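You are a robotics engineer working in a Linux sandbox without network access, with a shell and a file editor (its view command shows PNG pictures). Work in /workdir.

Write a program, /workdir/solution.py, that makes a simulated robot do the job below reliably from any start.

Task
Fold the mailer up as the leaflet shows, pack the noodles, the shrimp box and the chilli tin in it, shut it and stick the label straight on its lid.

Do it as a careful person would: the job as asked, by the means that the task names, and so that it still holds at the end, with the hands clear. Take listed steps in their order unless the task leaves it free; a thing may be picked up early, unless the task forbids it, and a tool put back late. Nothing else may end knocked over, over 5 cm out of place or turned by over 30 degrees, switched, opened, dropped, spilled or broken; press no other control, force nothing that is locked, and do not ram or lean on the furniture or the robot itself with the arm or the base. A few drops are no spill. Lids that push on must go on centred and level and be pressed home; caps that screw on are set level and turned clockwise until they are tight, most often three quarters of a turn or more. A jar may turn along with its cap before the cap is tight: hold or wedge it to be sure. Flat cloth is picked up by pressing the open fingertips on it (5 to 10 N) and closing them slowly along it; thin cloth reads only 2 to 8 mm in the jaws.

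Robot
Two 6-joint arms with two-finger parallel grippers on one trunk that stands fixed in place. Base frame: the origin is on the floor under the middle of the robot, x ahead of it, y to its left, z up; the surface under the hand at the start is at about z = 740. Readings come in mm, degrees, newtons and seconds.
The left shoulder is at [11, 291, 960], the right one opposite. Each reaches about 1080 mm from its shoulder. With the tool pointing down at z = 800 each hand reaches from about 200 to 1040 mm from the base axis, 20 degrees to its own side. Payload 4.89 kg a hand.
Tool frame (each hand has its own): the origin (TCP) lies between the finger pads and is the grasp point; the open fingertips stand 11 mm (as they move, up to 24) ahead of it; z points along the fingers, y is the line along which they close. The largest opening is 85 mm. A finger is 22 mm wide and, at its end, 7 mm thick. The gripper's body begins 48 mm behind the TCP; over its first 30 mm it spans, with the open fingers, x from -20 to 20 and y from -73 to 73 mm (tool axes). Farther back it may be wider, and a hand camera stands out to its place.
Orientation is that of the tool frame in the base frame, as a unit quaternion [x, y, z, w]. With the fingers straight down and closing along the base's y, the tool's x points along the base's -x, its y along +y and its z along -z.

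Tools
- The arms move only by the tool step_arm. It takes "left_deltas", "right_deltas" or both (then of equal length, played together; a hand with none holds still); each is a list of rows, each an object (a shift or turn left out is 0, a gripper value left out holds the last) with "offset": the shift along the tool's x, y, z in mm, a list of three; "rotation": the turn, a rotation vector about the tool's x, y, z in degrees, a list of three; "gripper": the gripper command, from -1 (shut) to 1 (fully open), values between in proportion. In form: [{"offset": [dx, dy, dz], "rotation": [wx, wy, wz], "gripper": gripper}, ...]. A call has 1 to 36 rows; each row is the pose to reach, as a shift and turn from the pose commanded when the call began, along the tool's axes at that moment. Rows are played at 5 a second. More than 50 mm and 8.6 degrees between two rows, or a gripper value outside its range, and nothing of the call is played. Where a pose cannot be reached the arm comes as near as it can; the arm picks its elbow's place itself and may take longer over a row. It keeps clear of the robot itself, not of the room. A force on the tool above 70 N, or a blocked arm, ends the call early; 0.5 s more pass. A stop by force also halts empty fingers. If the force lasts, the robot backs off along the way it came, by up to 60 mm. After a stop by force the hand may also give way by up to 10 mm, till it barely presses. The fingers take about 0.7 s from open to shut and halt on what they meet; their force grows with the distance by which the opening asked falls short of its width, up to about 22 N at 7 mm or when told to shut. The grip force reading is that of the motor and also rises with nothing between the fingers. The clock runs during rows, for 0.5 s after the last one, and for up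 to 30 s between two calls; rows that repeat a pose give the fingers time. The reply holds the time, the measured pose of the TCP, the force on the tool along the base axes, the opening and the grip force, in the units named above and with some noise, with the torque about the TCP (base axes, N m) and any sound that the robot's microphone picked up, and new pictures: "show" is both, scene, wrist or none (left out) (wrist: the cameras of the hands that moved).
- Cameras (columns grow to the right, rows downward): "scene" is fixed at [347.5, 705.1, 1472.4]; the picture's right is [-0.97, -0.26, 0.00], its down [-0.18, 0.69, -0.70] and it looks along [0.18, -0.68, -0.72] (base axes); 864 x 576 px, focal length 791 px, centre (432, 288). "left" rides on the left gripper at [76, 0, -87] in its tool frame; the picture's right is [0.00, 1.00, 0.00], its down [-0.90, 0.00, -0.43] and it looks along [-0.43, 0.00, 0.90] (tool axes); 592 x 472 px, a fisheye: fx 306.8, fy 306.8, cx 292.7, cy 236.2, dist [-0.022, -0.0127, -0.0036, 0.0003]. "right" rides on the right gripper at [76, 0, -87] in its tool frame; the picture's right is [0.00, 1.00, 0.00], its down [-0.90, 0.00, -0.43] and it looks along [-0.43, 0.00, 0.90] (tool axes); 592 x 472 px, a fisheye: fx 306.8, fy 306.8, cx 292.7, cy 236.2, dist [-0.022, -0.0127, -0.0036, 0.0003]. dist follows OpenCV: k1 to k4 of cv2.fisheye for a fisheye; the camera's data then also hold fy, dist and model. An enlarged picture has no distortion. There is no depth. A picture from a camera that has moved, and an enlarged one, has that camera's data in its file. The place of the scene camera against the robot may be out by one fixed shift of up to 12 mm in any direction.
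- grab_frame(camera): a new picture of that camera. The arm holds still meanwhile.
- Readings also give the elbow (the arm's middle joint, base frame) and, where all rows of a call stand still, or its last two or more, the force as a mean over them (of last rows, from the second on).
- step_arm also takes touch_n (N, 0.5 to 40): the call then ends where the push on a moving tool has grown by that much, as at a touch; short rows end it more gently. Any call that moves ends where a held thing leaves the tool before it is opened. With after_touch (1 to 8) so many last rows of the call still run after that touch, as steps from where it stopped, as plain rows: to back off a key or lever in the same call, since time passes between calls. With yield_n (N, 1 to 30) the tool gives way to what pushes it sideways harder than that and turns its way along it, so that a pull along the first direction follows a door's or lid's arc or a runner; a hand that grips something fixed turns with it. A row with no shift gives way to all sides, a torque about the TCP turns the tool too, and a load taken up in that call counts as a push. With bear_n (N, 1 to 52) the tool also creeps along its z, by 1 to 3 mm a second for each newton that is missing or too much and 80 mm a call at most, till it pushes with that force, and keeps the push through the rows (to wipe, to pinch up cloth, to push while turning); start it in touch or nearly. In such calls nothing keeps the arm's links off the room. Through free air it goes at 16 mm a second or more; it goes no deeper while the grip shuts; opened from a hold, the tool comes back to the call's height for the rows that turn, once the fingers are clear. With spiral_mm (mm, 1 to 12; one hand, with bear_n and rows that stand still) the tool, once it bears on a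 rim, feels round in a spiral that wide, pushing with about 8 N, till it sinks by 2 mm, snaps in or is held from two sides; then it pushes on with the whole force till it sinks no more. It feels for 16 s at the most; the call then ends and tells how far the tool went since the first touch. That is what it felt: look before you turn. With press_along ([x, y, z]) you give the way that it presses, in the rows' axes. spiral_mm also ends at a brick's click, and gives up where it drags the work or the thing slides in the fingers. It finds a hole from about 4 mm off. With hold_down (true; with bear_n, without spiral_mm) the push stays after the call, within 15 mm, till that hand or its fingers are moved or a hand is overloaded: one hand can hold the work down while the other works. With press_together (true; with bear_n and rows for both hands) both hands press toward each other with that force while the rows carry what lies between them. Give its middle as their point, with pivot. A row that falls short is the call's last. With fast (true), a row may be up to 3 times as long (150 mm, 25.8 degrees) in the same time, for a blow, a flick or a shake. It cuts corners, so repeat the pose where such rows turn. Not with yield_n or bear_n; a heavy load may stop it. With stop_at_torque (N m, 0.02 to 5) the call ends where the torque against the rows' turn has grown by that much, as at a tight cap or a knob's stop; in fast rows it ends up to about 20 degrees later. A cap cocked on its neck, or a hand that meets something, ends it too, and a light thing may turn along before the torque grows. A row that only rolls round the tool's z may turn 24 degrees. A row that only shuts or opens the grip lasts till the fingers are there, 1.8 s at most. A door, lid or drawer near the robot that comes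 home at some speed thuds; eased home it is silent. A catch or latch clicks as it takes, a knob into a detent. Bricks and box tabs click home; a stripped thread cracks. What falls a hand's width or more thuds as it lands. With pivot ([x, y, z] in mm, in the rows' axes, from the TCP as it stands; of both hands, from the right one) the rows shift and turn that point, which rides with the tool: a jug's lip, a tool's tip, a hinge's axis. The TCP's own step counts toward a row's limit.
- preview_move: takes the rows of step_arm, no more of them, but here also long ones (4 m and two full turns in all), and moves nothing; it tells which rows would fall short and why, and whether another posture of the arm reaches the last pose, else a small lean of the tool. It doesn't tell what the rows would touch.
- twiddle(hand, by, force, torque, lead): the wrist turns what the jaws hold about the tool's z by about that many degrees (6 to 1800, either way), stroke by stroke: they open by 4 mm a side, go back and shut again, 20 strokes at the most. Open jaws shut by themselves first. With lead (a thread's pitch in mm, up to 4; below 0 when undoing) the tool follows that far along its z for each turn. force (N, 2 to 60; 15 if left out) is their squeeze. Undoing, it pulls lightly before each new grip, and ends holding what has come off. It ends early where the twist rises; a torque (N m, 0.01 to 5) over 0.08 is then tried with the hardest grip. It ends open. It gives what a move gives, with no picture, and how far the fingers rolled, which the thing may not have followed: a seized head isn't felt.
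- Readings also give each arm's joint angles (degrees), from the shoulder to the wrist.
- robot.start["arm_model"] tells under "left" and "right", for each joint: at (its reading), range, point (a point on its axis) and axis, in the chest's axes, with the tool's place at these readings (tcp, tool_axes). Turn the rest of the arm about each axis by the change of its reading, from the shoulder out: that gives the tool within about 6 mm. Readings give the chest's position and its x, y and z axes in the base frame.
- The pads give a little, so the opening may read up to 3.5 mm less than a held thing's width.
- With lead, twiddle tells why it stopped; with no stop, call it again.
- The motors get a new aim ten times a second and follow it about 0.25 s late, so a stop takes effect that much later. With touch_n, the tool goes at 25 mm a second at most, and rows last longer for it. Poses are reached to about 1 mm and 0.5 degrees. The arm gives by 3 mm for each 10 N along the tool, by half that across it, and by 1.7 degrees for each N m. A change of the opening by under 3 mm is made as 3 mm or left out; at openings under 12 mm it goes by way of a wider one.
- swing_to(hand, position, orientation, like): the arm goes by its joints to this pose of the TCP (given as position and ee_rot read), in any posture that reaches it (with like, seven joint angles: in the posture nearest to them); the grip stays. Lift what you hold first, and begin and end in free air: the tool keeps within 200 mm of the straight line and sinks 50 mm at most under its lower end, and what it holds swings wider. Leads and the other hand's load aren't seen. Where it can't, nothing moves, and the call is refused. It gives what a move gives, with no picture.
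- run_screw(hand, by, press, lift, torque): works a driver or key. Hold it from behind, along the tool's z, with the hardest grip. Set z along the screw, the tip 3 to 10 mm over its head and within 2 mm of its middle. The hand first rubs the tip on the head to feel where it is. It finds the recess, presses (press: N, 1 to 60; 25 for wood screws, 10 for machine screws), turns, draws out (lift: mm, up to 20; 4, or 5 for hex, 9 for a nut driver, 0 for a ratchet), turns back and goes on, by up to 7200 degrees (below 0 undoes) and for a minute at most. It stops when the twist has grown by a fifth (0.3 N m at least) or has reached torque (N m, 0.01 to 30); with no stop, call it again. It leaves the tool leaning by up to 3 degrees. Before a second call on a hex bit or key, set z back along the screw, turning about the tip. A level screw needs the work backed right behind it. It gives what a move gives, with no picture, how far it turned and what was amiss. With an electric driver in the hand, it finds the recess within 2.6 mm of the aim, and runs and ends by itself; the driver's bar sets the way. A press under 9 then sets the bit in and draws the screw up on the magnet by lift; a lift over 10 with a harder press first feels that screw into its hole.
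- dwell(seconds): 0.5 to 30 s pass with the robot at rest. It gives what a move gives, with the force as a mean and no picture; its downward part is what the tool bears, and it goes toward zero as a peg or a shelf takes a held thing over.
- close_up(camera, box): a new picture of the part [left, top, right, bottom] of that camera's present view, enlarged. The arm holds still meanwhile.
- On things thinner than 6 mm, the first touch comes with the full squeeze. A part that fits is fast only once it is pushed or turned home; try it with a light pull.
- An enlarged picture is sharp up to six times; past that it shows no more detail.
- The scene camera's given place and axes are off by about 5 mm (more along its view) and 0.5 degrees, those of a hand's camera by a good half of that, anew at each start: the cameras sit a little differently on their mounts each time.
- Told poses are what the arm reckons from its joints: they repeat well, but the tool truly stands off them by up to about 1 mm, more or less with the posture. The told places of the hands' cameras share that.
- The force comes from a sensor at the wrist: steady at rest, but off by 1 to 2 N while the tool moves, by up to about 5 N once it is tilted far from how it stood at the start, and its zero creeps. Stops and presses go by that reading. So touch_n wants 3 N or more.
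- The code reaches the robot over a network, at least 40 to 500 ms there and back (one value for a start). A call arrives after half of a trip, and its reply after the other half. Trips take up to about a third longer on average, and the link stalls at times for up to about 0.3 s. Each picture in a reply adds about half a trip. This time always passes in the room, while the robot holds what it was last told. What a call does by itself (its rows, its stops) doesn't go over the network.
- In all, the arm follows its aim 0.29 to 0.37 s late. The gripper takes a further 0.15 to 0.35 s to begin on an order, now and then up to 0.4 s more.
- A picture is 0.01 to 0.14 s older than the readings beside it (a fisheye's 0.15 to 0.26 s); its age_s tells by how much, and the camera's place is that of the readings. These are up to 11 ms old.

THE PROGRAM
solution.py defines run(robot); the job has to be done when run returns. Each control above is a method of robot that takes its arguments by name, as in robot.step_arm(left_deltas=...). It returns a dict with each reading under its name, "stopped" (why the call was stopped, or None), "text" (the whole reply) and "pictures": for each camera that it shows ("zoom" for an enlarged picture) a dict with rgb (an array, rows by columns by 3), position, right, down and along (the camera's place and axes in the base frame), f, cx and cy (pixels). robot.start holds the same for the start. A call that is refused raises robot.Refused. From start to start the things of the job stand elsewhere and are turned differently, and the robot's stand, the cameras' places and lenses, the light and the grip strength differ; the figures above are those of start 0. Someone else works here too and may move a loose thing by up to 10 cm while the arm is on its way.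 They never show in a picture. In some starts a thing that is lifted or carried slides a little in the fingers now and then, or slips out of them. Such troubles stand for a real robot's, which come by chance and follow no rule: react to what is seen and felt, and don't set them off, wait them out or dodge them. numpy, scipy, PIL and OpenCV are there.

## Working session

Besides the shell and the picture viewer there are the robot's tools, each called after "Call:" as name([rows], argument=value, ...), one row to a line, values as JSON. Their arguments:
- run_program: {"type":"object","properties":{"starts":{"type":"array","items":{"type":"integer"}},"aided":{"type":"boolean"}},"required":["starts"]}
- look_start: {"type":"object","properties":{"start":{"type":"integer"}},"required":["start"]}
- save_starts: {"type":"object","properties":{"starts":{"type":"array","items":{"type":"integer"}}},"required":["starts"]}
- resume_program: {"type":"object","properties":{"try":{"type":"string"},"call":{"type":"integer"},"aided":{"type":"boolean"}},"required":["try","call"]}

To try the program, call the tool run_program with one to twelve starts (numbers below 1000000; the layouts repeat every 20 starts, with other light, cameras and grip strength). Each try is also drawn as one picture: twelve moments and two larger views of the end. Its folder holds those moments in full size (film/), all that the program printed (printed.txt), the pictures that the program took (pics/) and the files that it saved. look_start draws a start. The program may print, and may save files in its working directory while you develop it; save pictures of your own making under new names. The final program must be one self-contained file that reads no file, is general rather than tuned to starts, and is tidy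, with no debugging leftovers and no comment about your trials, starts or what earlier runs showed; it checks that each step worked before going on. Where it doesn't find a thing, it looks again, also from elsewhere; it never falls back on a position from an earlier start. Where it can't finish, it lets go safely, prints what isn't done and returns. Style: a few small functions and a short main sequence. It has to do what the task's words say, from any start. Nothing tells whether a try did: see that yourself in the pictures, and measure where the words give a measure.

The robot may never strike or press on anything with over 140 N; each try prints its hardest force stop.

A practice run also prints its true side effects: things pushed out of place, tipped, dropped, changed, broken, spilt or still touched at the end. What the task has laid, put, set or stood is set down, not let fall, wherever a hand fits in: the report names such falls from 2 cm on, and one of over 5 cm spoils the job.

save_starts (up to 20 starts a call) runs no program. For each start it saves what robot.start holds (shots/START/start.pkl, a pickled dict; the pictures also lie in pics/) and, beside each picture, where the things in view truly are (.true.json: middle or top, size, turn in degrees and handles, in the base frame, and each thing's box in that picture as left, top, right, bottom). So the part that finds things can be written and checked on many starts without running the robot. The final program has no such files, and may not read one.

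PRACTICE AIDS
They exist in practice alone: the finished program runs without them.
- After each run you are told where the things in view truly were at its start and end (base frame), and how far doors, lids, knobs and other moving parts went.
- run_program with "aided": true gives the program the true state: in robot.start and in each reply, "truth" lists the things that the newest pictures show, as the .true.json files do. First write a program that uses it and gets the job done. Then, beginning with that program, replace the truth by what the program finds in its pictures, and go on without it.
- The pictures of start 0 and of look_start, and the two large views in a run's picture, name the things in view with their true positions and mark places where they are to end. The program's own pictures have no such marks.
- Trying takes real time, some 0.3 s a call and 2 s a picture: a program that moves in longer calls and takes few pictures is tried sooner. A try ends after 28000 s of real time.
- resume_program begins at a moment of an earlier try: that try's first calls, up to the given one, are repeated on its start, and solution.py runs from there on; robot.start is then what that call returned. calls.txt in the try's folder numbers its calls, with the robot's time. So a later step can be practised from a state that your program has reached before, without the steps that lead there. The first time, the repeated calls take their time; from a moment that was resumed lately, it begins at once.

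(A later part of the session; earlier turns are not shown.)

Call:
run_program(starts=[100,101,106,108,109,110,114,115])

```text
start 100: the program ran to its end; ended at 1010 s after 420 calls; force stops 0; side effects: none; picture: runs/106_start100/film.png
truly, at the start (base frame, mm): mailer middle [443.0, -2.0, 741.0], turned -93.0 degrees; noodles middle [568.0, -365.0, 758.0], turned -83.0 degrees; mailer inside top [447.0, -2.0, 743.0], turned -93.0 degrees; shrimp box middle [480.0, -368.0, 758.0], turned -88.0 degrees; chilli tin middle [393.0, -381.0, 758.0], turned -85.0 degrees; label middle [518.0, 290.0, 815.0], turned -57.0 degrees; mailer back wall middle [541.0, -8.0, 741.0], turned to -0.0 degrees (shut 90.0, open 0.0); mailer left back ear middle [547.0, 115.0, 741.0], turned to 0.0 degrees (shut 90.0, open 0.0); mailer left lid wing middle [644.0, 101.0, 741.0], turned to 0.0 degrees (shut 90.0, open 0.0); mailer lid middle [637.0, -13.0, 741.0], turned to -0.0 degrees (shut 90.0, open 0.0); goods board middle [480.0, -373.0, 745.0], turned -85.0 degrees; mailer left outer wall middle [451.0, 133.0, 741.0], turned to 0.0 degrees (shut 90.0, open 0.0); mailer left wall top middle [453.0, 173.0, 741.0], turned to 0.0 degrees (shut 90.0, open 0.0); mailer right back ear middle [532.0, -130.0, 741.0], turned to 0.0 degrees (shut 90.0, open 0.0); mailer tuck flap middle [730.0, -19.0, 741.0], turned to -0.0 degrees (shut 90.0, open 0.0); mailer left inner wall middle [455.0, 212.0, 741.0], turned to 0.0 degrees (shut 90.0, open 0.0)
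truly, at the end (base frame, mm): label middle [498.0, -49.0, 814.0], turned -90.0 degrees; mailer right wall top middle [502.0, -121.0, 814.0], turned to 93.0 degrees (shut 90.0, open 0.0); mailer left wall top middle [500.0, 69.0, 814.0], turned to 93.2 degrees (shut 90.0, open 0.0); mailer right lid wing middle [503.0, -109.0, 785.0], turned to 98.2 degrees (shut 90.0, open 0.0); mailer left lid wing middle [502.0, 57.0, 785.0], turned to 98.8 degrees (shut 90.0, open 0.0); mailer right outer wall middle [502.0, -125.0, 778.0], turned to 89.6 degrees (shut 90.0, open 0.0); mailer left outer wall middle [500.0, 72.0, 778.0], turned to 89.6 degrees (shut 90.0, open 0.0); mailer right inner wall middle [502.0, -117.0, 778.0], turned to 86.4 degrees (shut 90.0, open 0.0); mailer left inner wall middle [500.0, 65.0, 778.0], turned to 86.2 degrees (shut 90.0, open 0.0); mailer lid middle [501.0, -26.0, 812.0], turned to 91.5 degrees (shut 90.0, open 0.0); label feeder middle [550.0, 310.0, 777.0], turned -56.0 degrees; mailer back wall middle [562.0, -25.0, 778.0], turned to 90.7 degrees (shut 90.0, open 0.0); mailer front wall middle [439.0, -27.0, 778.0], turned to 89.4 degrees (shut 90.0, open 0.0); goods board middle [481.0, -373.0, 745.0], turned -85.0 degrees
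truly, parts that move: mailer back wall turns from 90 (shut) to 0 (open) degrees: -0 at the start, -0 to 153 on the way, 90.7 at the end; mailer left back ear turns from 90 (shut) to 0 (open) degrees: 0 at the start, -45.2 to 171.3 on the way, 89.6 at the end; mailer left lid wing turns from 90 (shut) to 0 (open) degrees: 0 at the start, -1.4 to 172 on the way, 98.8 at the end; mailer lid turns from 90 (shut) to 0 (open) degrees: -0 at the start, -12.2 to 91.5 on the way, 91.5 at the end; mailer left outer wall turns from 90 (shut) to 0 (open) degrees: 0 at the start, 0 to 90.3 on the way, 89.6 at the end; mailer left wall top turns from 90 (shut) to 0 (open) degrees: 0 at the start, -0.4 to 98.1 on the way, 93.2 at the end; mailer right back ear turns from 90 (shut) to 0 (open) degrees: 0 at the start, -45.2 to 161.5 on the way, 89.6 at the end; mailer tuck flap turns from 90 (shut) to 0 (open) degrees: -0 at the start, -0 to 110.5 on the way, 88.1 at the end
46 fold_back(470,) Trouble: the card slipped from the fingers.
257 fold_wing(-1,) Trouble: the right wing does not stay folded.
263 fold_wing(-1,) Trouble: the mailer is not seen in the shape that it should have.
272 fold_wing(-1,) Trouble: the mailer is not seen in the shape that it should have.
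298 fold_wing(1,) Trouble: the mailer is not seen in the shape that it should have.
321 fold_wing(1,) Trouble: the left wing does not stay folded.
420 smooth_label() end call 420 t 1008.6

start 101: the program ran to its end; ended at 875 s after 376 calls; force stops 0; side effects: none; picture: runs/106_start101/film.png
truly, at the start (base frame, mm): mailer middle [505.0, 11.0, 741.0], turned -70.0 degrees; noodles middle [692.0, -310.0, 758.0], turned -64.0 degrees; mailer inside top [509.0, 13.0, 743.0], turned -70.0 degrees; shrimp box middle [610.0, -341.0, 758.0], turned -69.0 degrees; chilli tin middle [532.0, -382.0, 758.0], turned -66.0 degrees; label middle [640.0, 369.0, 815.0], turned -105.0 degrees; goods board middle [612.0, -346.0, 745.0], turned -66.0 degrees; mailer right inner wall middle [580.0, -189.0, 741.0], turned to 0.0 degrees (shut 90.0, open 0.0); mailer right wall top middle [566.0, -152.0, 741.0], turned to 0.0 degrees (shut 90.0, open 0.0); mailer left back ear middle [553.0, 160.0, 741.0], turned to 0.0 degrees (shut 90.0, open 0.0); mailer back wall middle [597.0, 46.0, 741.0], turned to -0.0 degrees (shut 90.0, open 0.0); mailer left outer wall middle [458.0, 138.0, 741.0], turned to 0.0 degrees (shut 90.0, open 0.0); mailer right outer wall middle [552.0, -115.0, 741.0], turned to 0.0 degrees (shut 90.0, open 0.0); mailer left lid wing middle [648.0, 187.0, 741.0], turned to 0.0 degrees (shut 90.0, open 0.0); mailer left wall top middle [444.0, 175.0, 741.0], turned to 0.0 degrees (shut 90.0, open 0.0); mailer right front ear middle [457.0, -137.0, 741.0], turned to -0.0 degrees (shut 90.0, open 0.0)
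truly, at the end (base frame, mm): label middle [526.0, 9.0, 814.0], turned -90.0 degrees; mailer right wall top middle [524.0, -64.0, 814.0], turned to 92.9 degrees (shut 90.0, open 0.0); mailer left wall top middle [523.0, 126.0, 814.0], turned to 93.4 degrees (shut 90.0, open 0.0); mailer right lid wing middle [525.0, -54.0, 785.0], turned to 94.4 degrees (shut 90.0, open 0.0); mailer left lid wing middle [525.0, 116.0, 785.0], turned to 94.5 degrees (shut 90.0, open 0.0); mailer right outer wall middle [524.0, -68.0, 778.0], turned to 89.6 degrees (shut 90.0, open 0.0); mailer right inner wall middle [524.0, -61.0, 778.0], turned to 86.6 degrees (shut 90.0, open 0.0); mailer left outer wall middle [523.0, 129.0, 778.0], turned to 89.6 degrees (shut 90.0, open 0.0); mailer left inner wall middle [523.0, 122.0, 778.0], turned to 86.1 degrees (shut 90.0, open 0.0); mailer lid middle [524.0, 31.0, 812.0], turned to 91.5 degrees (shut 90.0, open 0.0); mailer back wall middle [584.0, 31.0, 778.0], turned to 90.7 degrees (shut 90.0, open 0.0); mailer front wall middle [462.0, 31.0, 778.0], turned to 89.4 degrees (shut 90.0, open 0.0); label feeder middle [676.0, 359.0, 777.0], turned -105.0 degrees; goods board middle [612.0, -346.0, 745.0], turned -66.0 degrees
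truly, parts that move: mailer right inner wall turns from 90 (shut) to 0 (open) degrees: 0 at the start, 0 to 109.5 on the way, 86.6 at the end; mailer right wall top turns from 90 (shut) to 0 (open) degrees: 0 at the start, -0.2 to 99.3 on the way, 92.9 at the end; mailer left back ear turns from 90 (shut) to 0 (open) degrees: 0 at the start, -46.4 to 172 on the way, 89.6 at the end; mailer back wall turns from 90 (shut) to 0 (open) degrees: -0 at the start, -0 to 153.3 on the way, 90.7 at the end; mailer left outer wall turns from 90 (shut) to 0 (open) degrees: 0 at the start, 0 to 90.4 on the way, 89.6 at the end; mailer right outer wall turns from 90 (shut) to 0 (open) degrees: 0 at the start, 0 to 90.3 on the way, 89.6 at the end; mailer left lid wing turns from 90 (shut) to 0 (open) degrees: 0 at the start, 0 to 172 on the way, 94.5 at the end; mailer left wall top turns from 90 (shut) to 0 (open) degrees: 0 at the start, 0 to 98.5 on the way, 93.4 at the end
221 pack('shrimp box',) Trouble: the shrimp box slipped from the fingers.
376 smooth_label() end call 376 t 873.2

start 106: the program ran to its end; ended at 724 s after 337 calls; force stops 0; side effects: none; picture: runs/106_start106/film.png
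truly, at the start (base frame, mm): mailer middle [609.0, 79.0, 741.0], turned -61.0 degrees; noodles middle [643.0, -324.0, 758.0], turned -80.0 degrees; mailer inside top [612.0, 81.0, 743.0], turned -61.0 degrees; shrimp box middle [555.0, -332.0, 758.0], turned -85.0 degrees; chilli tin middle [469.0, -349.0, 758.0], turned -82.0 degrees; label middle [587.0, 400.0, 815.0], turned -109.0 degrees; mailer left back ear middle [634.0, 233.0, 741.0], turned to 0.0 degrees (shut 90.0, open 0.0); mailer left outer wall middle [543.0, 197.0, 741.0], turned to 0.0 degrees (shut 90.0, open 0.0); mailer back wall middle [695.0, 127.0, 741.0], turned to -0.0 degrees (shut 90.0, open 0.0); mailer left wall top middle [524.0, 232.0, 741.0], turned to 0.0 degrees (shut 90.0, open 0.0); mailer left inner wall middle [505.0, 266.0, 741.0], turned to 0.0 degrees (shut 90.0, open 0.0); mailer left lid wing middle [723.0, 274.0, 741.0], turned to 0.0 degrees (shut 90.0, open 0.0); mailer left front ear middle [465.0, 139.0, 741.0], turned to -0.0 degrees (shut 90.0, open 0.0); label feeder middle [622.0, 388.0, 777.0], turned -109.0 degrees; mailer lid middle [779.0, 174.0, 741.0], turned to 0.0 degrees (shut 90.0, open 0.0); mailer front wall middle [524.0, 31.0, 741.0], turned to 0.0 degrees (shut 90.0, open 0.0)
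truly, at the end (base frame, mm): label middle [528.0, 15.0, 814.0], turned -90.0 degrees; mailer right wall top middle [527.0, -59.0, 814.0], turned to 93.0 degrees (shut 90.0, open 0.0); mailer left wall top middle [525.0, 131.0, 814.0], turned to 93.0 degrees (shut 90.0, open 0.0); mailer right lid wing middle [528.0, -49.0, 785.0], turned to 93.9 degrees (shut 90.0, open 0.0); mailer left lid wing middle [527.0, 121.0, 785.0], turned to 93.2 degrees (shut 90.0, open 0.0); mailer right outer wall middle [527.0, -63.0, 778.0], turned to 89.6 degrees (shut 90.0, open 0.0); mailer right inner wall middle [527.0, -56.0, 778.0], turned to 86.4 degrees (shut 90.0, open 0.0); mailer left outer wall middle [525.0, 134.0, 778.0], turned to 89.6 degrees (shut 90.0, open 0.0); mailer lid middle [527.0, 36.0, 812.0], turned to 91.5 degrees (shut 90.0, open 0.0); mailer front wall middle [464.0, 35.0, 778.0], turned to 89.4 degrees (shut 90.0, open 0.0); mailer back wall middle [587.0, 36.0, 778.0], turned to 90.7 degrees (shut 90.0, open 0.0); label feeder middle [622.0, 388.0, 777.0], turned -109.0 degrees; goods board middle [556.0, -337.0, 745.0], turned -82.0 degrees
truly, parts that move: mailer left back ear turns from 90 (shut) to 0 (open) degrees: 0 at the start, -48.7 to 171.5 on the way, 89.6 at the end; mailer left outer wall turns from 90 (shut) to 0 (open) degrees: 0 at the start, 0 to 90.3 on the way, 89.6 at the end; mailer back wall turns from 90 (shut) to 0 (open) degrees: -0 at the start, -0 to 153.9 on the way, 90.7 at the end; mailer left wall top turns from 90 (shut) to 0 (open) degrees: 0 at the start, 0 to 99.1 on the way, 93 at the end; mailer left inner wall turns from 90 (shut) to 0 (open) degrees: 0 at the start, 0 to 110.2 on the way, 86.5 at the end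; mailer left lid wing turns from 90 (shut) to 0 (open) degrees: 0 at the start, -0.5 to 172 on the way, 93.2 at the end; mailer left front ear turns from 90 (shut) to 0 (open) degrees: -0 at the start, -70.9 to 166.6 on the way, 89.6 at the end; mailer lid turns from 90 (shut) to 0 (open) degrees: 0 at the start, -12.1 to 91.5 on the way, 91.5 at the end
337 smooth_label() end call 337 t 723.2

start 108: the program ran to its end; ended at 744 s after 339 calls; force stops 0; side effects: none; picture: runs/106_start108/film.png
truly, at the start (base frame, mm): mailer middle [440.0, 51.0, 741.0], turned -116.0 degrees; noodles middle [556.0, -299.0, 758.0], turned -93.0 degrees; mailer inside top [444.0, 49.0, 743.0], turned -116.0 degrees; shrimp box middle [469.0, -287.0, 758.0], turned -98.0 degrees; chilli tin middle [381.0, -285.0, 758.0], turned -95.0 degrees; label middle [532.0, 468.0, 815.0], turned -91.0 degrees; mailer left back ear middle [581.0, 119.0, 741.0], turned to 0.0 degrees (shut 90.0, open 0.0); mailer left lid wing middle [665.0, 68.0, 741.0], turned to 0.0 degrees (shut 90.0, open 0.0); mailer left inner wall middle [534.0, 243.0, 741.0], turned to 0.0 degrees (shut 90.0, open 0.0); mailer right lid wing middle [565.0, -137.0, 741.0], turned to 0.0 degrees (shut 90.0, open 0.0); mailer left wall top middle [517.0, 208.0, 741.0], turned to 0.0 degrees (shut 90.0, open 0.0); goods board middle [468.0, -292.0, 745.0], turned -95.0 degrees; mailer left outer wall middle [500.0, 172.0, 741.0], turned to 0.0 degrees (shut 90.0, open 0.0); mailer right back ear middle [473.0, -102.0, 741.0], turned to 0.0 degrees (shut 90.0, open 0.0); mailer back wall middle [529.0, 8.0, 741.0], turned to -0.0 degrees (shut 90.0, open 0.0); mailer tuck flap middle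 [698.0, -75.0, 741.0], turned to -0.0 degrees (shut 90.0, open 0.0)
truly, at the end (base frame, mm): label middle [501.0, 82.0, 814.0], turned -90.0 degrees; mailer right wall top middle [500.0, 8.0, 814.0], turned to 93.2 degrees (shut 90.0, open 0.0); mailer left wall top middle [501.0, 198.0, 814.0], turned to 93.2 degrees (shut 90.0, open 0.0); mailer right lid wing middle [502.0, 18.0, 785.0], turned to 94.1 degrees (shut 90.0, open 0.0); mailer left lid wing middle [503.0, 188.0, 785.0], turned to 94.0 degrees (shut 90.0, open 0.0); mailer right outer wall middle [500.0, 5.0, 778.0], turned to 89.6 degrees (shut 90.0, open 0.0); mailer left outer wall middle [501.0, 202.0, 778.0], turned to 89.6 degrees (shut 90.0, open 0.0); mailer right inner wall middle [500.0, 12.0, 778.0], turned to 86.2 degrees (shut 90.0, open 0.0); mailer lid middle [501.0, 103.0, 812.0], turned to 91.5 degrees (shut 90.0, open 0.0); mailer back wall middle [562.0, 103.0, 778.0], turned to 90.7 degrees (shut 90.0, open 0.0); mailer front wall middle [439.0, 104.0, 778.0], turned to 89.4 degrees (shut 90.0, open 0.0); label feeder middle [569.0, 467.0, 777.0], turned -91.0 degrees; goods board middle [468.0, -292.0, 745.0], turned -95.0 degrees
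truly, parts that move: mailer left back ear turns from 90 (shut) to 0 (open) degrees: 0 at the start, -46.1 to 172 on the way, 89.6 at the end; mailer left lid wing turns from 90 (shut) to 0 (open) degrees: 0 at the start, -0.6 to 172 on the way, 94 at the end; mailer left inner wall turns from 90 (shut) to 0 (open) degrees: 0 at the start, 0 to 102 on the way, 86.2 at the end; mailer right lid wing turns from 90 (shut) to 0 (open) degrees: 0 at the start, 0 to 172 on the way, 94.1 at the end; mailer left wall top turns from 90 (shut) to 0 (open) degrees: 0 at the start, 0 to 98.2 on the way, 93.2 at the end; mailer left outer wall turns from 90 (shut) to 0 (open) degrees: 0 at the start, 0 to 90.3 on the way, 89.6 at the end; mailer right back ear turns from 90 (shut) to 0 (open) degrees: 0 at the start, -46.1 to 162.9 on the way, 89.6 at the end; mailer back wall turns from 90 (shut) to 0 (open) degrees: -0 at the start, -0 to 153.2 on the way, 90.7 at the end
339 smooth_label() end call 339 t 742.6

start 109: the program ran to its end; ended at 744 s after 357 calls; force stops 0; side effects: none; picture: runs/106_start109/film.png
truly, at the start (base frame, mm): mailer middle [489.0, -84.0, 741.0], turned -78.0 degrees; noodles middle [708.0, -412.0, 758.0], turned -77.0 degrees; mailer inside top [493.0, -83.0, 743.0], turned -78.0 degrees; shrimp box middle [620.0, -424.0, 758.0], turned -82.0 degrees; chilli tin middle [535.0, -446.0, 758.0], turned -79.0 degrees; label middle [582.0, 297.0, 815.0], turned -73.0 degrees; mailer left back ear middle [558.0, 56.0, 741.0], turned to 0.0 degrees (shut 90.0, open 0.0); mailer left wall top middle [452.0, 87.0, 741.0], turned to 0.0 degrees (shut 90.0, open 0.0); mailer left outer wall middle [460.0, 48.0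, 741.0], turned to 0.0 degrees (shut 90.0, open 0.0); mailer left lid wing middle [655.0, 69.0, 741.0], turned to 0.0 degrees (shut 90.0, open 0.0); goods board middle [621.0, -429.0, 745.0], turned -79.0 degrees; mailer left inner wall middle [444.0, 125.0, 741.0], turned to 0.0 degrees (shut 90.0, open 0.0); mailer back wall middle [585.0, -63.0, 741.0], turned to -0.0 degrees (shut 90.0, open 0.0); label feeder middle [617.0, 308.0, 777.0], turned -73.0 degrees; mailer lid middle [679.0, -43.0, 741.0], turned to -0.0 degrees (shut 90.0, open 0.0); mailer left front ear middle [369.0, 15.0, 741.0], turned to -0.0 degrees (shut 90.0, open 0.0)
truly, at the end (base frame, mm): label middle [525.0, -68.0, 814.0], turned -89.0 degrees; mailer right wall top middle [526.0, -141.0, 814.0], turned to 93.2 degrees (shut 90.0, open 0.0); mailer left wall top middle [522.0, 49.0, 814.0], turned to 93.1 degrees (shut 90.0, open 0.0); mailer right lid wing middle [528.0, -131.0, 785.0], turned to 93.9 degrees (shut 90.0, open 0.0); mailer left lid wing middle [524.0, 39.0, 785.0], turned to 93.7 degrees (shut 90.0, open 0.0); mailer right outer wall middle [526.0, -145.0, 778.0], turned to 89.6 degrees (shut 90.0, open 0.0); mailer left outer wall middle [522.0, 52.0, 778.0], turned to 89.6 degrees (shut 90.0, open 0.0); mailer right inner wall middle [526.0, -137.0, 778.0], turned to 86.2 degrees (shut 90.0, open 0.0); mailer left inner wall middle [522.0, 45.0, 778.0], turned to 86.4 degrees (shut 90.0, open 0.0); mailer lid middle [525.0, -46.0, 812.0], turned to 91.5 degrees (shut 90.0, open 0.0); mailer front wall middle [462.0, -47.0, 778.0], turned to 89.4 degrees (shut 90.0, open 0.0); mailer back wall middle [585.0, -45.0, 778.0], turned to 90.7 degrees (shut 90.0, open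 0.0); label feeder middle [617.0, 308.0, 777.0], turned -73.0 degrees; goods board middle [621.0, -429.0, 745.0], turned -79.0 degrees
truly, parts that move: mailer left back ear turns from 90 (shut) to 0 (open) degrees: 0 at the start, -43.8 to 172 on the way, 89.6 at the end; mailer left wall top turns from 90 (shut) to 0 (open) degrees: 0 at the start, 0 to 99.1 on the way, 93.1 at the end; mailer left outer wall turns from 90 (shut) to 0 (open) degrees: 0 at the start, 0 to 90.4 on the way, 89.6 at the end; mailer left lid wing turns from 90 (shut) to 0 (open) degrees: 0 at the start, -0.2 to 172 on the way, 93.7 at the end; mailer left inner wall turns from 90 (shut) to 0 (open) degrees: 0 at the start, 0 to 109.4 on the way, 86.4 at the end; mailer back wall turns from 90 (shut) to 0 (open) degrees: -0 at the start, -0 to 152.6 on the way, 90.7 at the end; mailer lid turns from 90 (shut) to 0 (open) degrees: -0 at the start, -13.8 to 91.5 on the way, 91.5 at the end; mailer left front ear turns from 90 (shut) to 0 (open) degrees: -0 at the start, -70.1 to 165.2 on the way, 89.6 at the end
271 crease_flap() Trouble: the flap does not stay bent.
357 smooth_label() end call 357 t 743.5

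start 110: the program ran to its end; ended at 713 s after 336 calls; force stops 0; side effects: none; picture: runs/106_start110/film.png
truly, at the start (base frame, mm): mailer middle [409.0, 30.0, 741.0], turned -105.0 degrees; noodles middle [581.0, -333.0, 758.0], turned -75.0 degrees; mailer inside top [413.0, 29.0, 743.0], turned -105.0 degrees; shrimp box middle [494.0, -348.0, 758.0], turned -80.0 degrees; chilli tin middle [410.0, -373.0, 758.0], turned -77.0 degrees; label middle [517.0, 367.0, 815.0], turned -121.0 degrees; mailer left lid wing middle [626.0, 91.0, 741.0], turned to 0.0 degrees (shut 90.0, open 0.0); goods board middle [495.0, -353.0, 745.0], turned -77.0 degrees; mailer left back ear middle [534.0, 124.0, 741.0], turned to 0.0 degrees (shut 90.0, open 0.0); label feeder middle [549.0, 347.0, 777.0], turned -121.0 degrees; mailer lid middle [597.0, -20.0, 741.0], turned to -0.0 degrees (shut 90.0, open 0.0); mailer right lid wing middle [567.0, -131.0, 741.0], turned to 0.0 degrees (shut 90.0, open 0.0); mailer left inner wall middle [464.0, 237.0, 741.0], turned to 0.0 degrees (shut 90.0, open 0.0); mailer left wall top middle [454.0, 199.0, 741.0], turned to 0.0 degrees (shut 90.0, open 0.0); mailer left outer wall middle [444.0, 161.0, 741.0], turned to 0.0 degrees (shut 90.0, open 0.0); mailer tuck flap middle [686.0, -44.0, 741.0], turned to -0.0 degrees (shut 90.0, open 0.0)
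truly, at the end (base frame, mm): label middle [503.0, -14.0, 814.0], turned -90.0 degrees; mailer right wall top middle [500.0, -87.0, 814.0], turned to 92.8 degrees (shut 90.0, open 0.0); mailer left wall top middle [499.0, 103.0, 814.0], turned to 94.1 degrees (shut 90.0, open 0.0); mailer right lid wing middle [501.0, -77.0, 785.0], turned to 93.6 degrees (shut 90.0, open 0.0); mailer right outer wall middle [500.0, -91.0, 778.0], turned to 89.6 degrees (shut 90.0, open 0.0); mailer left lid wing middle [501.0, 93.0, 785.0], turned to 93.5 degrees (shut 90.0, open 0.0); mailer right inner wall middle [500.0, -84.0, 778.0], turned to 86.6 degrees (shut 90.0, open 0.0); mailer left outer wall middle [499.0, 106.0, 778.0], turned to 89.7 degrees (shut 90.0, open 0.0); mailer lid middle [500.0, 8.0, 812.0], turned to 91.5 degrees (shut 90.0, open 0.0); mailer back wall middle [561.0, 8.0, 778.0], turned to 90.7 degrees (shut 90.0, open 0.0); mailer front wall middle [438.0, 8.0, 778.0], turned to 89.4 degrees (shut 90.0, open 0.0); label feeder middle [549.0, 347.0, 777.0], turned -122.0 degrees; goods board middle [496.0, -353.0, 745.0], turned -77.0 degrees
truly, parts that move: mailer left lid wing turns from 90 (shut) to 0 (open) degrees: 0 at the start, -1.5 to 172 on the way, 93.5 at the end; mailer left back ear turns from 90 (shut) to 0 (open) degrees: 0 at the start, -48.9 to 172 on the way, 89.6 at the end; mailer lid turns from 90 (shut) to 0 (open) degrees: -0 at the start, -12 to 91.5 on the way, 91.5 at the end; mailer right lid wing turns from 90 (shut) to 0 (open) degrees: 0 at the start, 0 to 172 on the way, 93.6 at the end; mailer left inner wall turns from 90 (shut) to 0 (open) degrees: 0 at the start, 0 to 99.1 on the way, 85.3 at the end; mailer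 left wall top turns from 90 (shut) to 0 (open) degrees: 0 at the start, 0 to 98.5 on the way, 94.1 at the end; mailer left outer wall turns from 90 (shut) to 0 (open) degrees: 0 at the start, 0 to 90.3 on the way, 89.7 at the end; mailer tuck flap turns from 90 (shut) to 0 (open) degrees: -0 at the start, -0.1 to 113.2 on the way, 88.1 at the end
336 smooth_label() end call 336 t 712.2

start 114: the program ran to its end; ended at 773 s after 336 calls; force stops 0; side effects: none; picture: runs/106_start114/film.png
truly, at the start (base frame, mm): mailer middle [453.0, 35.0, 741.0], turned -79.0 degrees; noodles middle [645.0, -292.0, 758.0], turned -87.0 degrees; mailer inside top [457.0, 36.0, 743.0], turned -79.0 degrees; shrimp box middle [557.0, -290.0, 758.0], turned -92.0 degrees; chilli tin middle [469.0, -297.0, 758.0], turned -89.0 degrees; label middle [548.0, 468.0, 815.0], turned -103.0 degrees; goods board middle [557.0, -295.0, 745.0], turned -89.0 degrees; mailer right inner wall middle [494.0, -175.0, 741.0], turned to 0.0 degrees (shut 90.0, open 0.0); mailer right wall top middle [486.0, -137.0, 741.0], turned to 0.0 degrees (shut 90.0, open 0.0); mailer right back ear middle [571.0, -67.0, 741.0], turned to 0.0 degrees (shut 90.0, open 0.0); mailer right outer wall middle [479.0, -97.0, 741.0], turned to 0.0 degrees (shut 90.0, open 0.0); mailer left lid wing middle [623.0, 184.0, 741.0], turned to 0.0 degrees (shut 90.0, open 0.0); mailer left back ear middle [525.0, 174.0, 741.0], turned to 0.0 degrees (shut 90.0, open 0.0); mailer right lid wing middle [666.0, -40.0, 741.0], turned to 0.0 degrees (shut 90.0, open 0.0); label feeder middle [584.0, 460.0, 777.0], turned -103.0 degrees; mailer lid middle [644.0, 72.0, 741.0], turned to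 -0.0 degrees (shut 90.0, open 0.0)
truly, at the end (base frame, mm): label middle [503.0, 69.0, 814.0], turned -91.0 degrees; mailer right wall top middle [500.0, -4.0, 814.0], turned to 93.1 degrees (shut 90.0, open 0.0); mailer left wall top middle [497.0, 187.0, 814.0], turned to 94.1 degrees (shut 90.0, open 0.0); mailer right lid wing middle [502.0, 7.0, 785.0], turned to 94.6 degrees (shut 90.0, open 0.0); mailer right outer wall middle [500.0, -7.0, 778.0], turned to 89.6 degrees (shut 90.0, open 0.0); mailer right inner wall middle [500.0, 0.0, 778.0], turned to 86.3 degrees (shut 90.0, open 0.0); mailer left lid wing middle [499.0, 176.0, 785.0], turned to 95.0 degrees (shut 90.0, open 0.0); mailer lid middle [499.0, 91.0, 812.0], turned to 91.5 degrees (shut 90.0, open 0.0); mailer left outer wall middle [497.0, 190.0, 778.0], turned to 89.6 degrees (shut 90.0, open 0.0); mailer front wall middle [437.0, 91.0, 778.0], turned to 89.4 degrees (shut 90.0, open 0.0); mailer tuck flap middle [440.0, 91.0, 777.0], turned to 88.1 degrees (shut 90.0, open 0.0); mailer back wall middle [560.0, 92.0, 778.0], turned to 90.7 degrees (shut 90.0, open 0.0); label feeder middle [585.0, 460.0, 777.0], turned -104.0 degrees; goods board middle [557.0, -295.0, 745.0], turned -89.0 degrees
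truly, parts that move: mailer right inner wall turns from 90 (shut) to 0 (open) degrees: 0 at the start, 0 to 109.9 on the way, 86.3 at the end; mailer right wall top turns from 90 (shut) to 0 (open) degrees: 0 at the start, -0.2 to 99 on the way, 93.1 at the end; mailer right back ear turns from 90 (shut) to 0 (open) degrees: 0 at the start, -49.5 to 164.2 on the way, 89.6 at the end; mailer right outer wall turns from 90 (shut) to 0 (open) degrees: 0 at the start, 0 to 90.4 on the way, 89.6 at the end; mailer left lid wing turns from 90 (shut) to 0 (open) degrees: 0 at the start, 0 to 172 on the way, 95 at the end; mailer left back ear turns from 90 (shut) to 0 (open) degrees: 0 at the start, -49.5 to 171 on the way, 89.6 at the end; mailer right lid wing turns from 90 (shut) to 0 (open) degrees: 0 at the start, 0 to 172 on the way, 94.6 at the end; mailer lid turns from 90 (shut) to 0 (open) degrees: -0 at the start, -10.9 to 91.5 on the way, 91.5 at the end
336 smooth_label() end call 336 t 771.2

start 115: the program ran to its end; ended at 694 s after 334 calls; force stops 0; side effects: none; picture: runs/106_start115/film.png
truly, at the start (base frame, mm): mailer middle [442.0, 99.0, 741.0], turned -79.0 degrees; noodles middle [649.0, -266.0, 758.0], turned -86.0 degrees; mailer inside top [446.0, 100.0, 743.0], turned -79.0 degrees; shrimp box middle [560.0, -265.0, 758.0], turned -91.0 degrees; chilli tin middle [473.0, -273.0, 758.0], turned -88.0 degrees; label middle [586.0, 450.0, 815.0], turned -78.0 degrees; mailer left lid wing middle [610.0, 250.0, 741.0], turned to 0.0 degrees (shut 90.0, open 0.0); mailer lid middle [632.0, 138.0, 741.0], turned to -0.0 degrees (shut 90.0, open 0.0); mailer tuck flap middle [723.0, 156.0, 741.0], turned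 to -0.0 degrees (shut 90.0, open 0.0); mailer left back ear middle [512.0, 239.0, 741.0], turned to 0.0 degrees (shut 90.0, open 0.0); mailer back wall middle [538.0, 119.0, 741.0], turned to -0.0 degrees (shut 90.0, open 0.0); mailer right lid wing middle [655.0, 26.0, 741.0], turned to 0.0 degrees (shut 90.0, open 0.0); label feeder middle [622.0, 458.0, 777.0], turned -78.0 degrees; goods board middle [561.0, -270.0, 745.0], turned -88.0 degrees; mailer left outer wall middle [415.0, 232.0, 741.0], turned to 0.0 degrees (shut 90.0, open 0.0); mailer right back ear middle [561.0, -2.0, 741.0], turned to 0.0 degrees (shut 90.0, open 0.0)
truly, at the end (base frame, mm): label middle [502.0, 84.0, 814.0], turned -90.0 degrees; mailer right wall top middle [501.0, 10.0, 814.0], turned to 92.9 degrees (shut 90.0, open 0.0); mailer left wall top middle [500.0, 200.0, 814.0], turned to 93.6 degrees (shut 90.0, open 0.0); mailer right lid wing middle [503.0, 20.0, 785.0], turned to 93.4 degrees (shut 90.0, open 0.0); mailer left lid wing middle [502.0, 190.0, 785.0], turned to 93.7 degrees (shut 90.0, open 0.0); mailer right outer wall middle [501.0, 7.0, 778.0], turned to 89.6 degrees (shut 90.0, open 0.0); mailer left outer wall middle [500.0, 204.0, 778.0], turned to 89.6 degrees (shut 90.0, open 0.0); mailer right inner wall middle [501.0, 14.0, 778.0], turned to 86.6 degrees (shut 90.0, open 0.0); mailer lid middle [501.0, 105.0, 812.0], turned to 91.5 degrees (shut 90.0, open 0.0); mailer back wall middle [561.0, 106.0, 778.0], turned to 90.7 degrees (shut 90.0, open 0.0); mailer front wall middle [439.0, 105.0, 778.0], turned to 89.4 degrees (shut 90.0, open 0.0); mailer tuck flap middle [442.0, 105.0, 777.0], turned to 88.1 degrees (shut 90.0, open 0.0); label feeder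 middle [622.0, 458.0, 777.0], turned -78.0 degrees; goods board middle [561.0, -270.0, 745.0], turned -88.0 degrees
truly, parts that move: mailer left lid wing turns from 90 (shut) to 0 (open) degrees: 0 at the start, -1.1 to 172 on the way, 93.7 at the end; mailer lid turns from 90 (shut) to 0 (open) degrees: -0 at the start, -11.7 to 91.5 on the way, 91.5 at the end; mailer tuck flap turns from 90 (shut) to 0 (open) degrees: -0 at the start, -0.2 to 111.7 on the way, 88.1 at the end; mailer left back ear turns from 90 (shut) to 0 (open) degrees: 0 at the start, -50.2 to 171 on the way, 89.6 at the end; mailer back wall turns from 90 (shut) to 0 (open) degrees: -0 at the start, -0 to 154.3 on the way, 90.7 at the end; mailer right lid wing turns from 90 (shut) to 0 (open) degrees: 0 at the start, 0 to 172 on the way, 93.4 at the end; mailer left outer wall turns from 90 (shut) to 0 (open) degrees: 0 at the start, 0 to 90.3 on the way, 89.6 at the end; mailer right back ear turns from 90 (shut) to 0 (open) degrees: 0 at the start, -50.2 to 163.2 on the way, 89.6 at the end
334 smooth_label() end call 334 t 693.8
```

```bash
cd /workdir && ls && ls src && wc -l src/*.py && diff -rq src tmp/src_106; ls runs | tail -12
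```

```text
__pycache__
build.py
clr.py
common.py
dev.py
ears.py
ed.py
exp.py
exp_sides.py
kin.py
label.py
lib0.py
lid.py
lid_038.py
mk.sh
model.py
mont.py
pics
runs
shots
side.py
solution.py
src
start0
tmp
vis.py
a_geometry.py
b_mailer.py
c_sight.py
d_arms.py
e_look.py
f_tray.py
g_pack.py
h_lid.py
i_label.py
j_main.py
z_dev.py
  108 src/a_geometry.py
   74 src/b_mailer.py
  268 src/c_sight.py
  157 src/d_arms.py
   73 src/e_look.py
  281 src/f_tray.py
  141 src/g_pack.py
   95 src/h_lid.py
   77 src/i_label.py
   64 src/j_main.py
   98 src/z_dev.py
 1436 total
104_start17
104_start21
104_start84
105_start0
106_start100
106_start101
106_start106
106_start108
106_start109
106_start110
106_start114
106_start115
```

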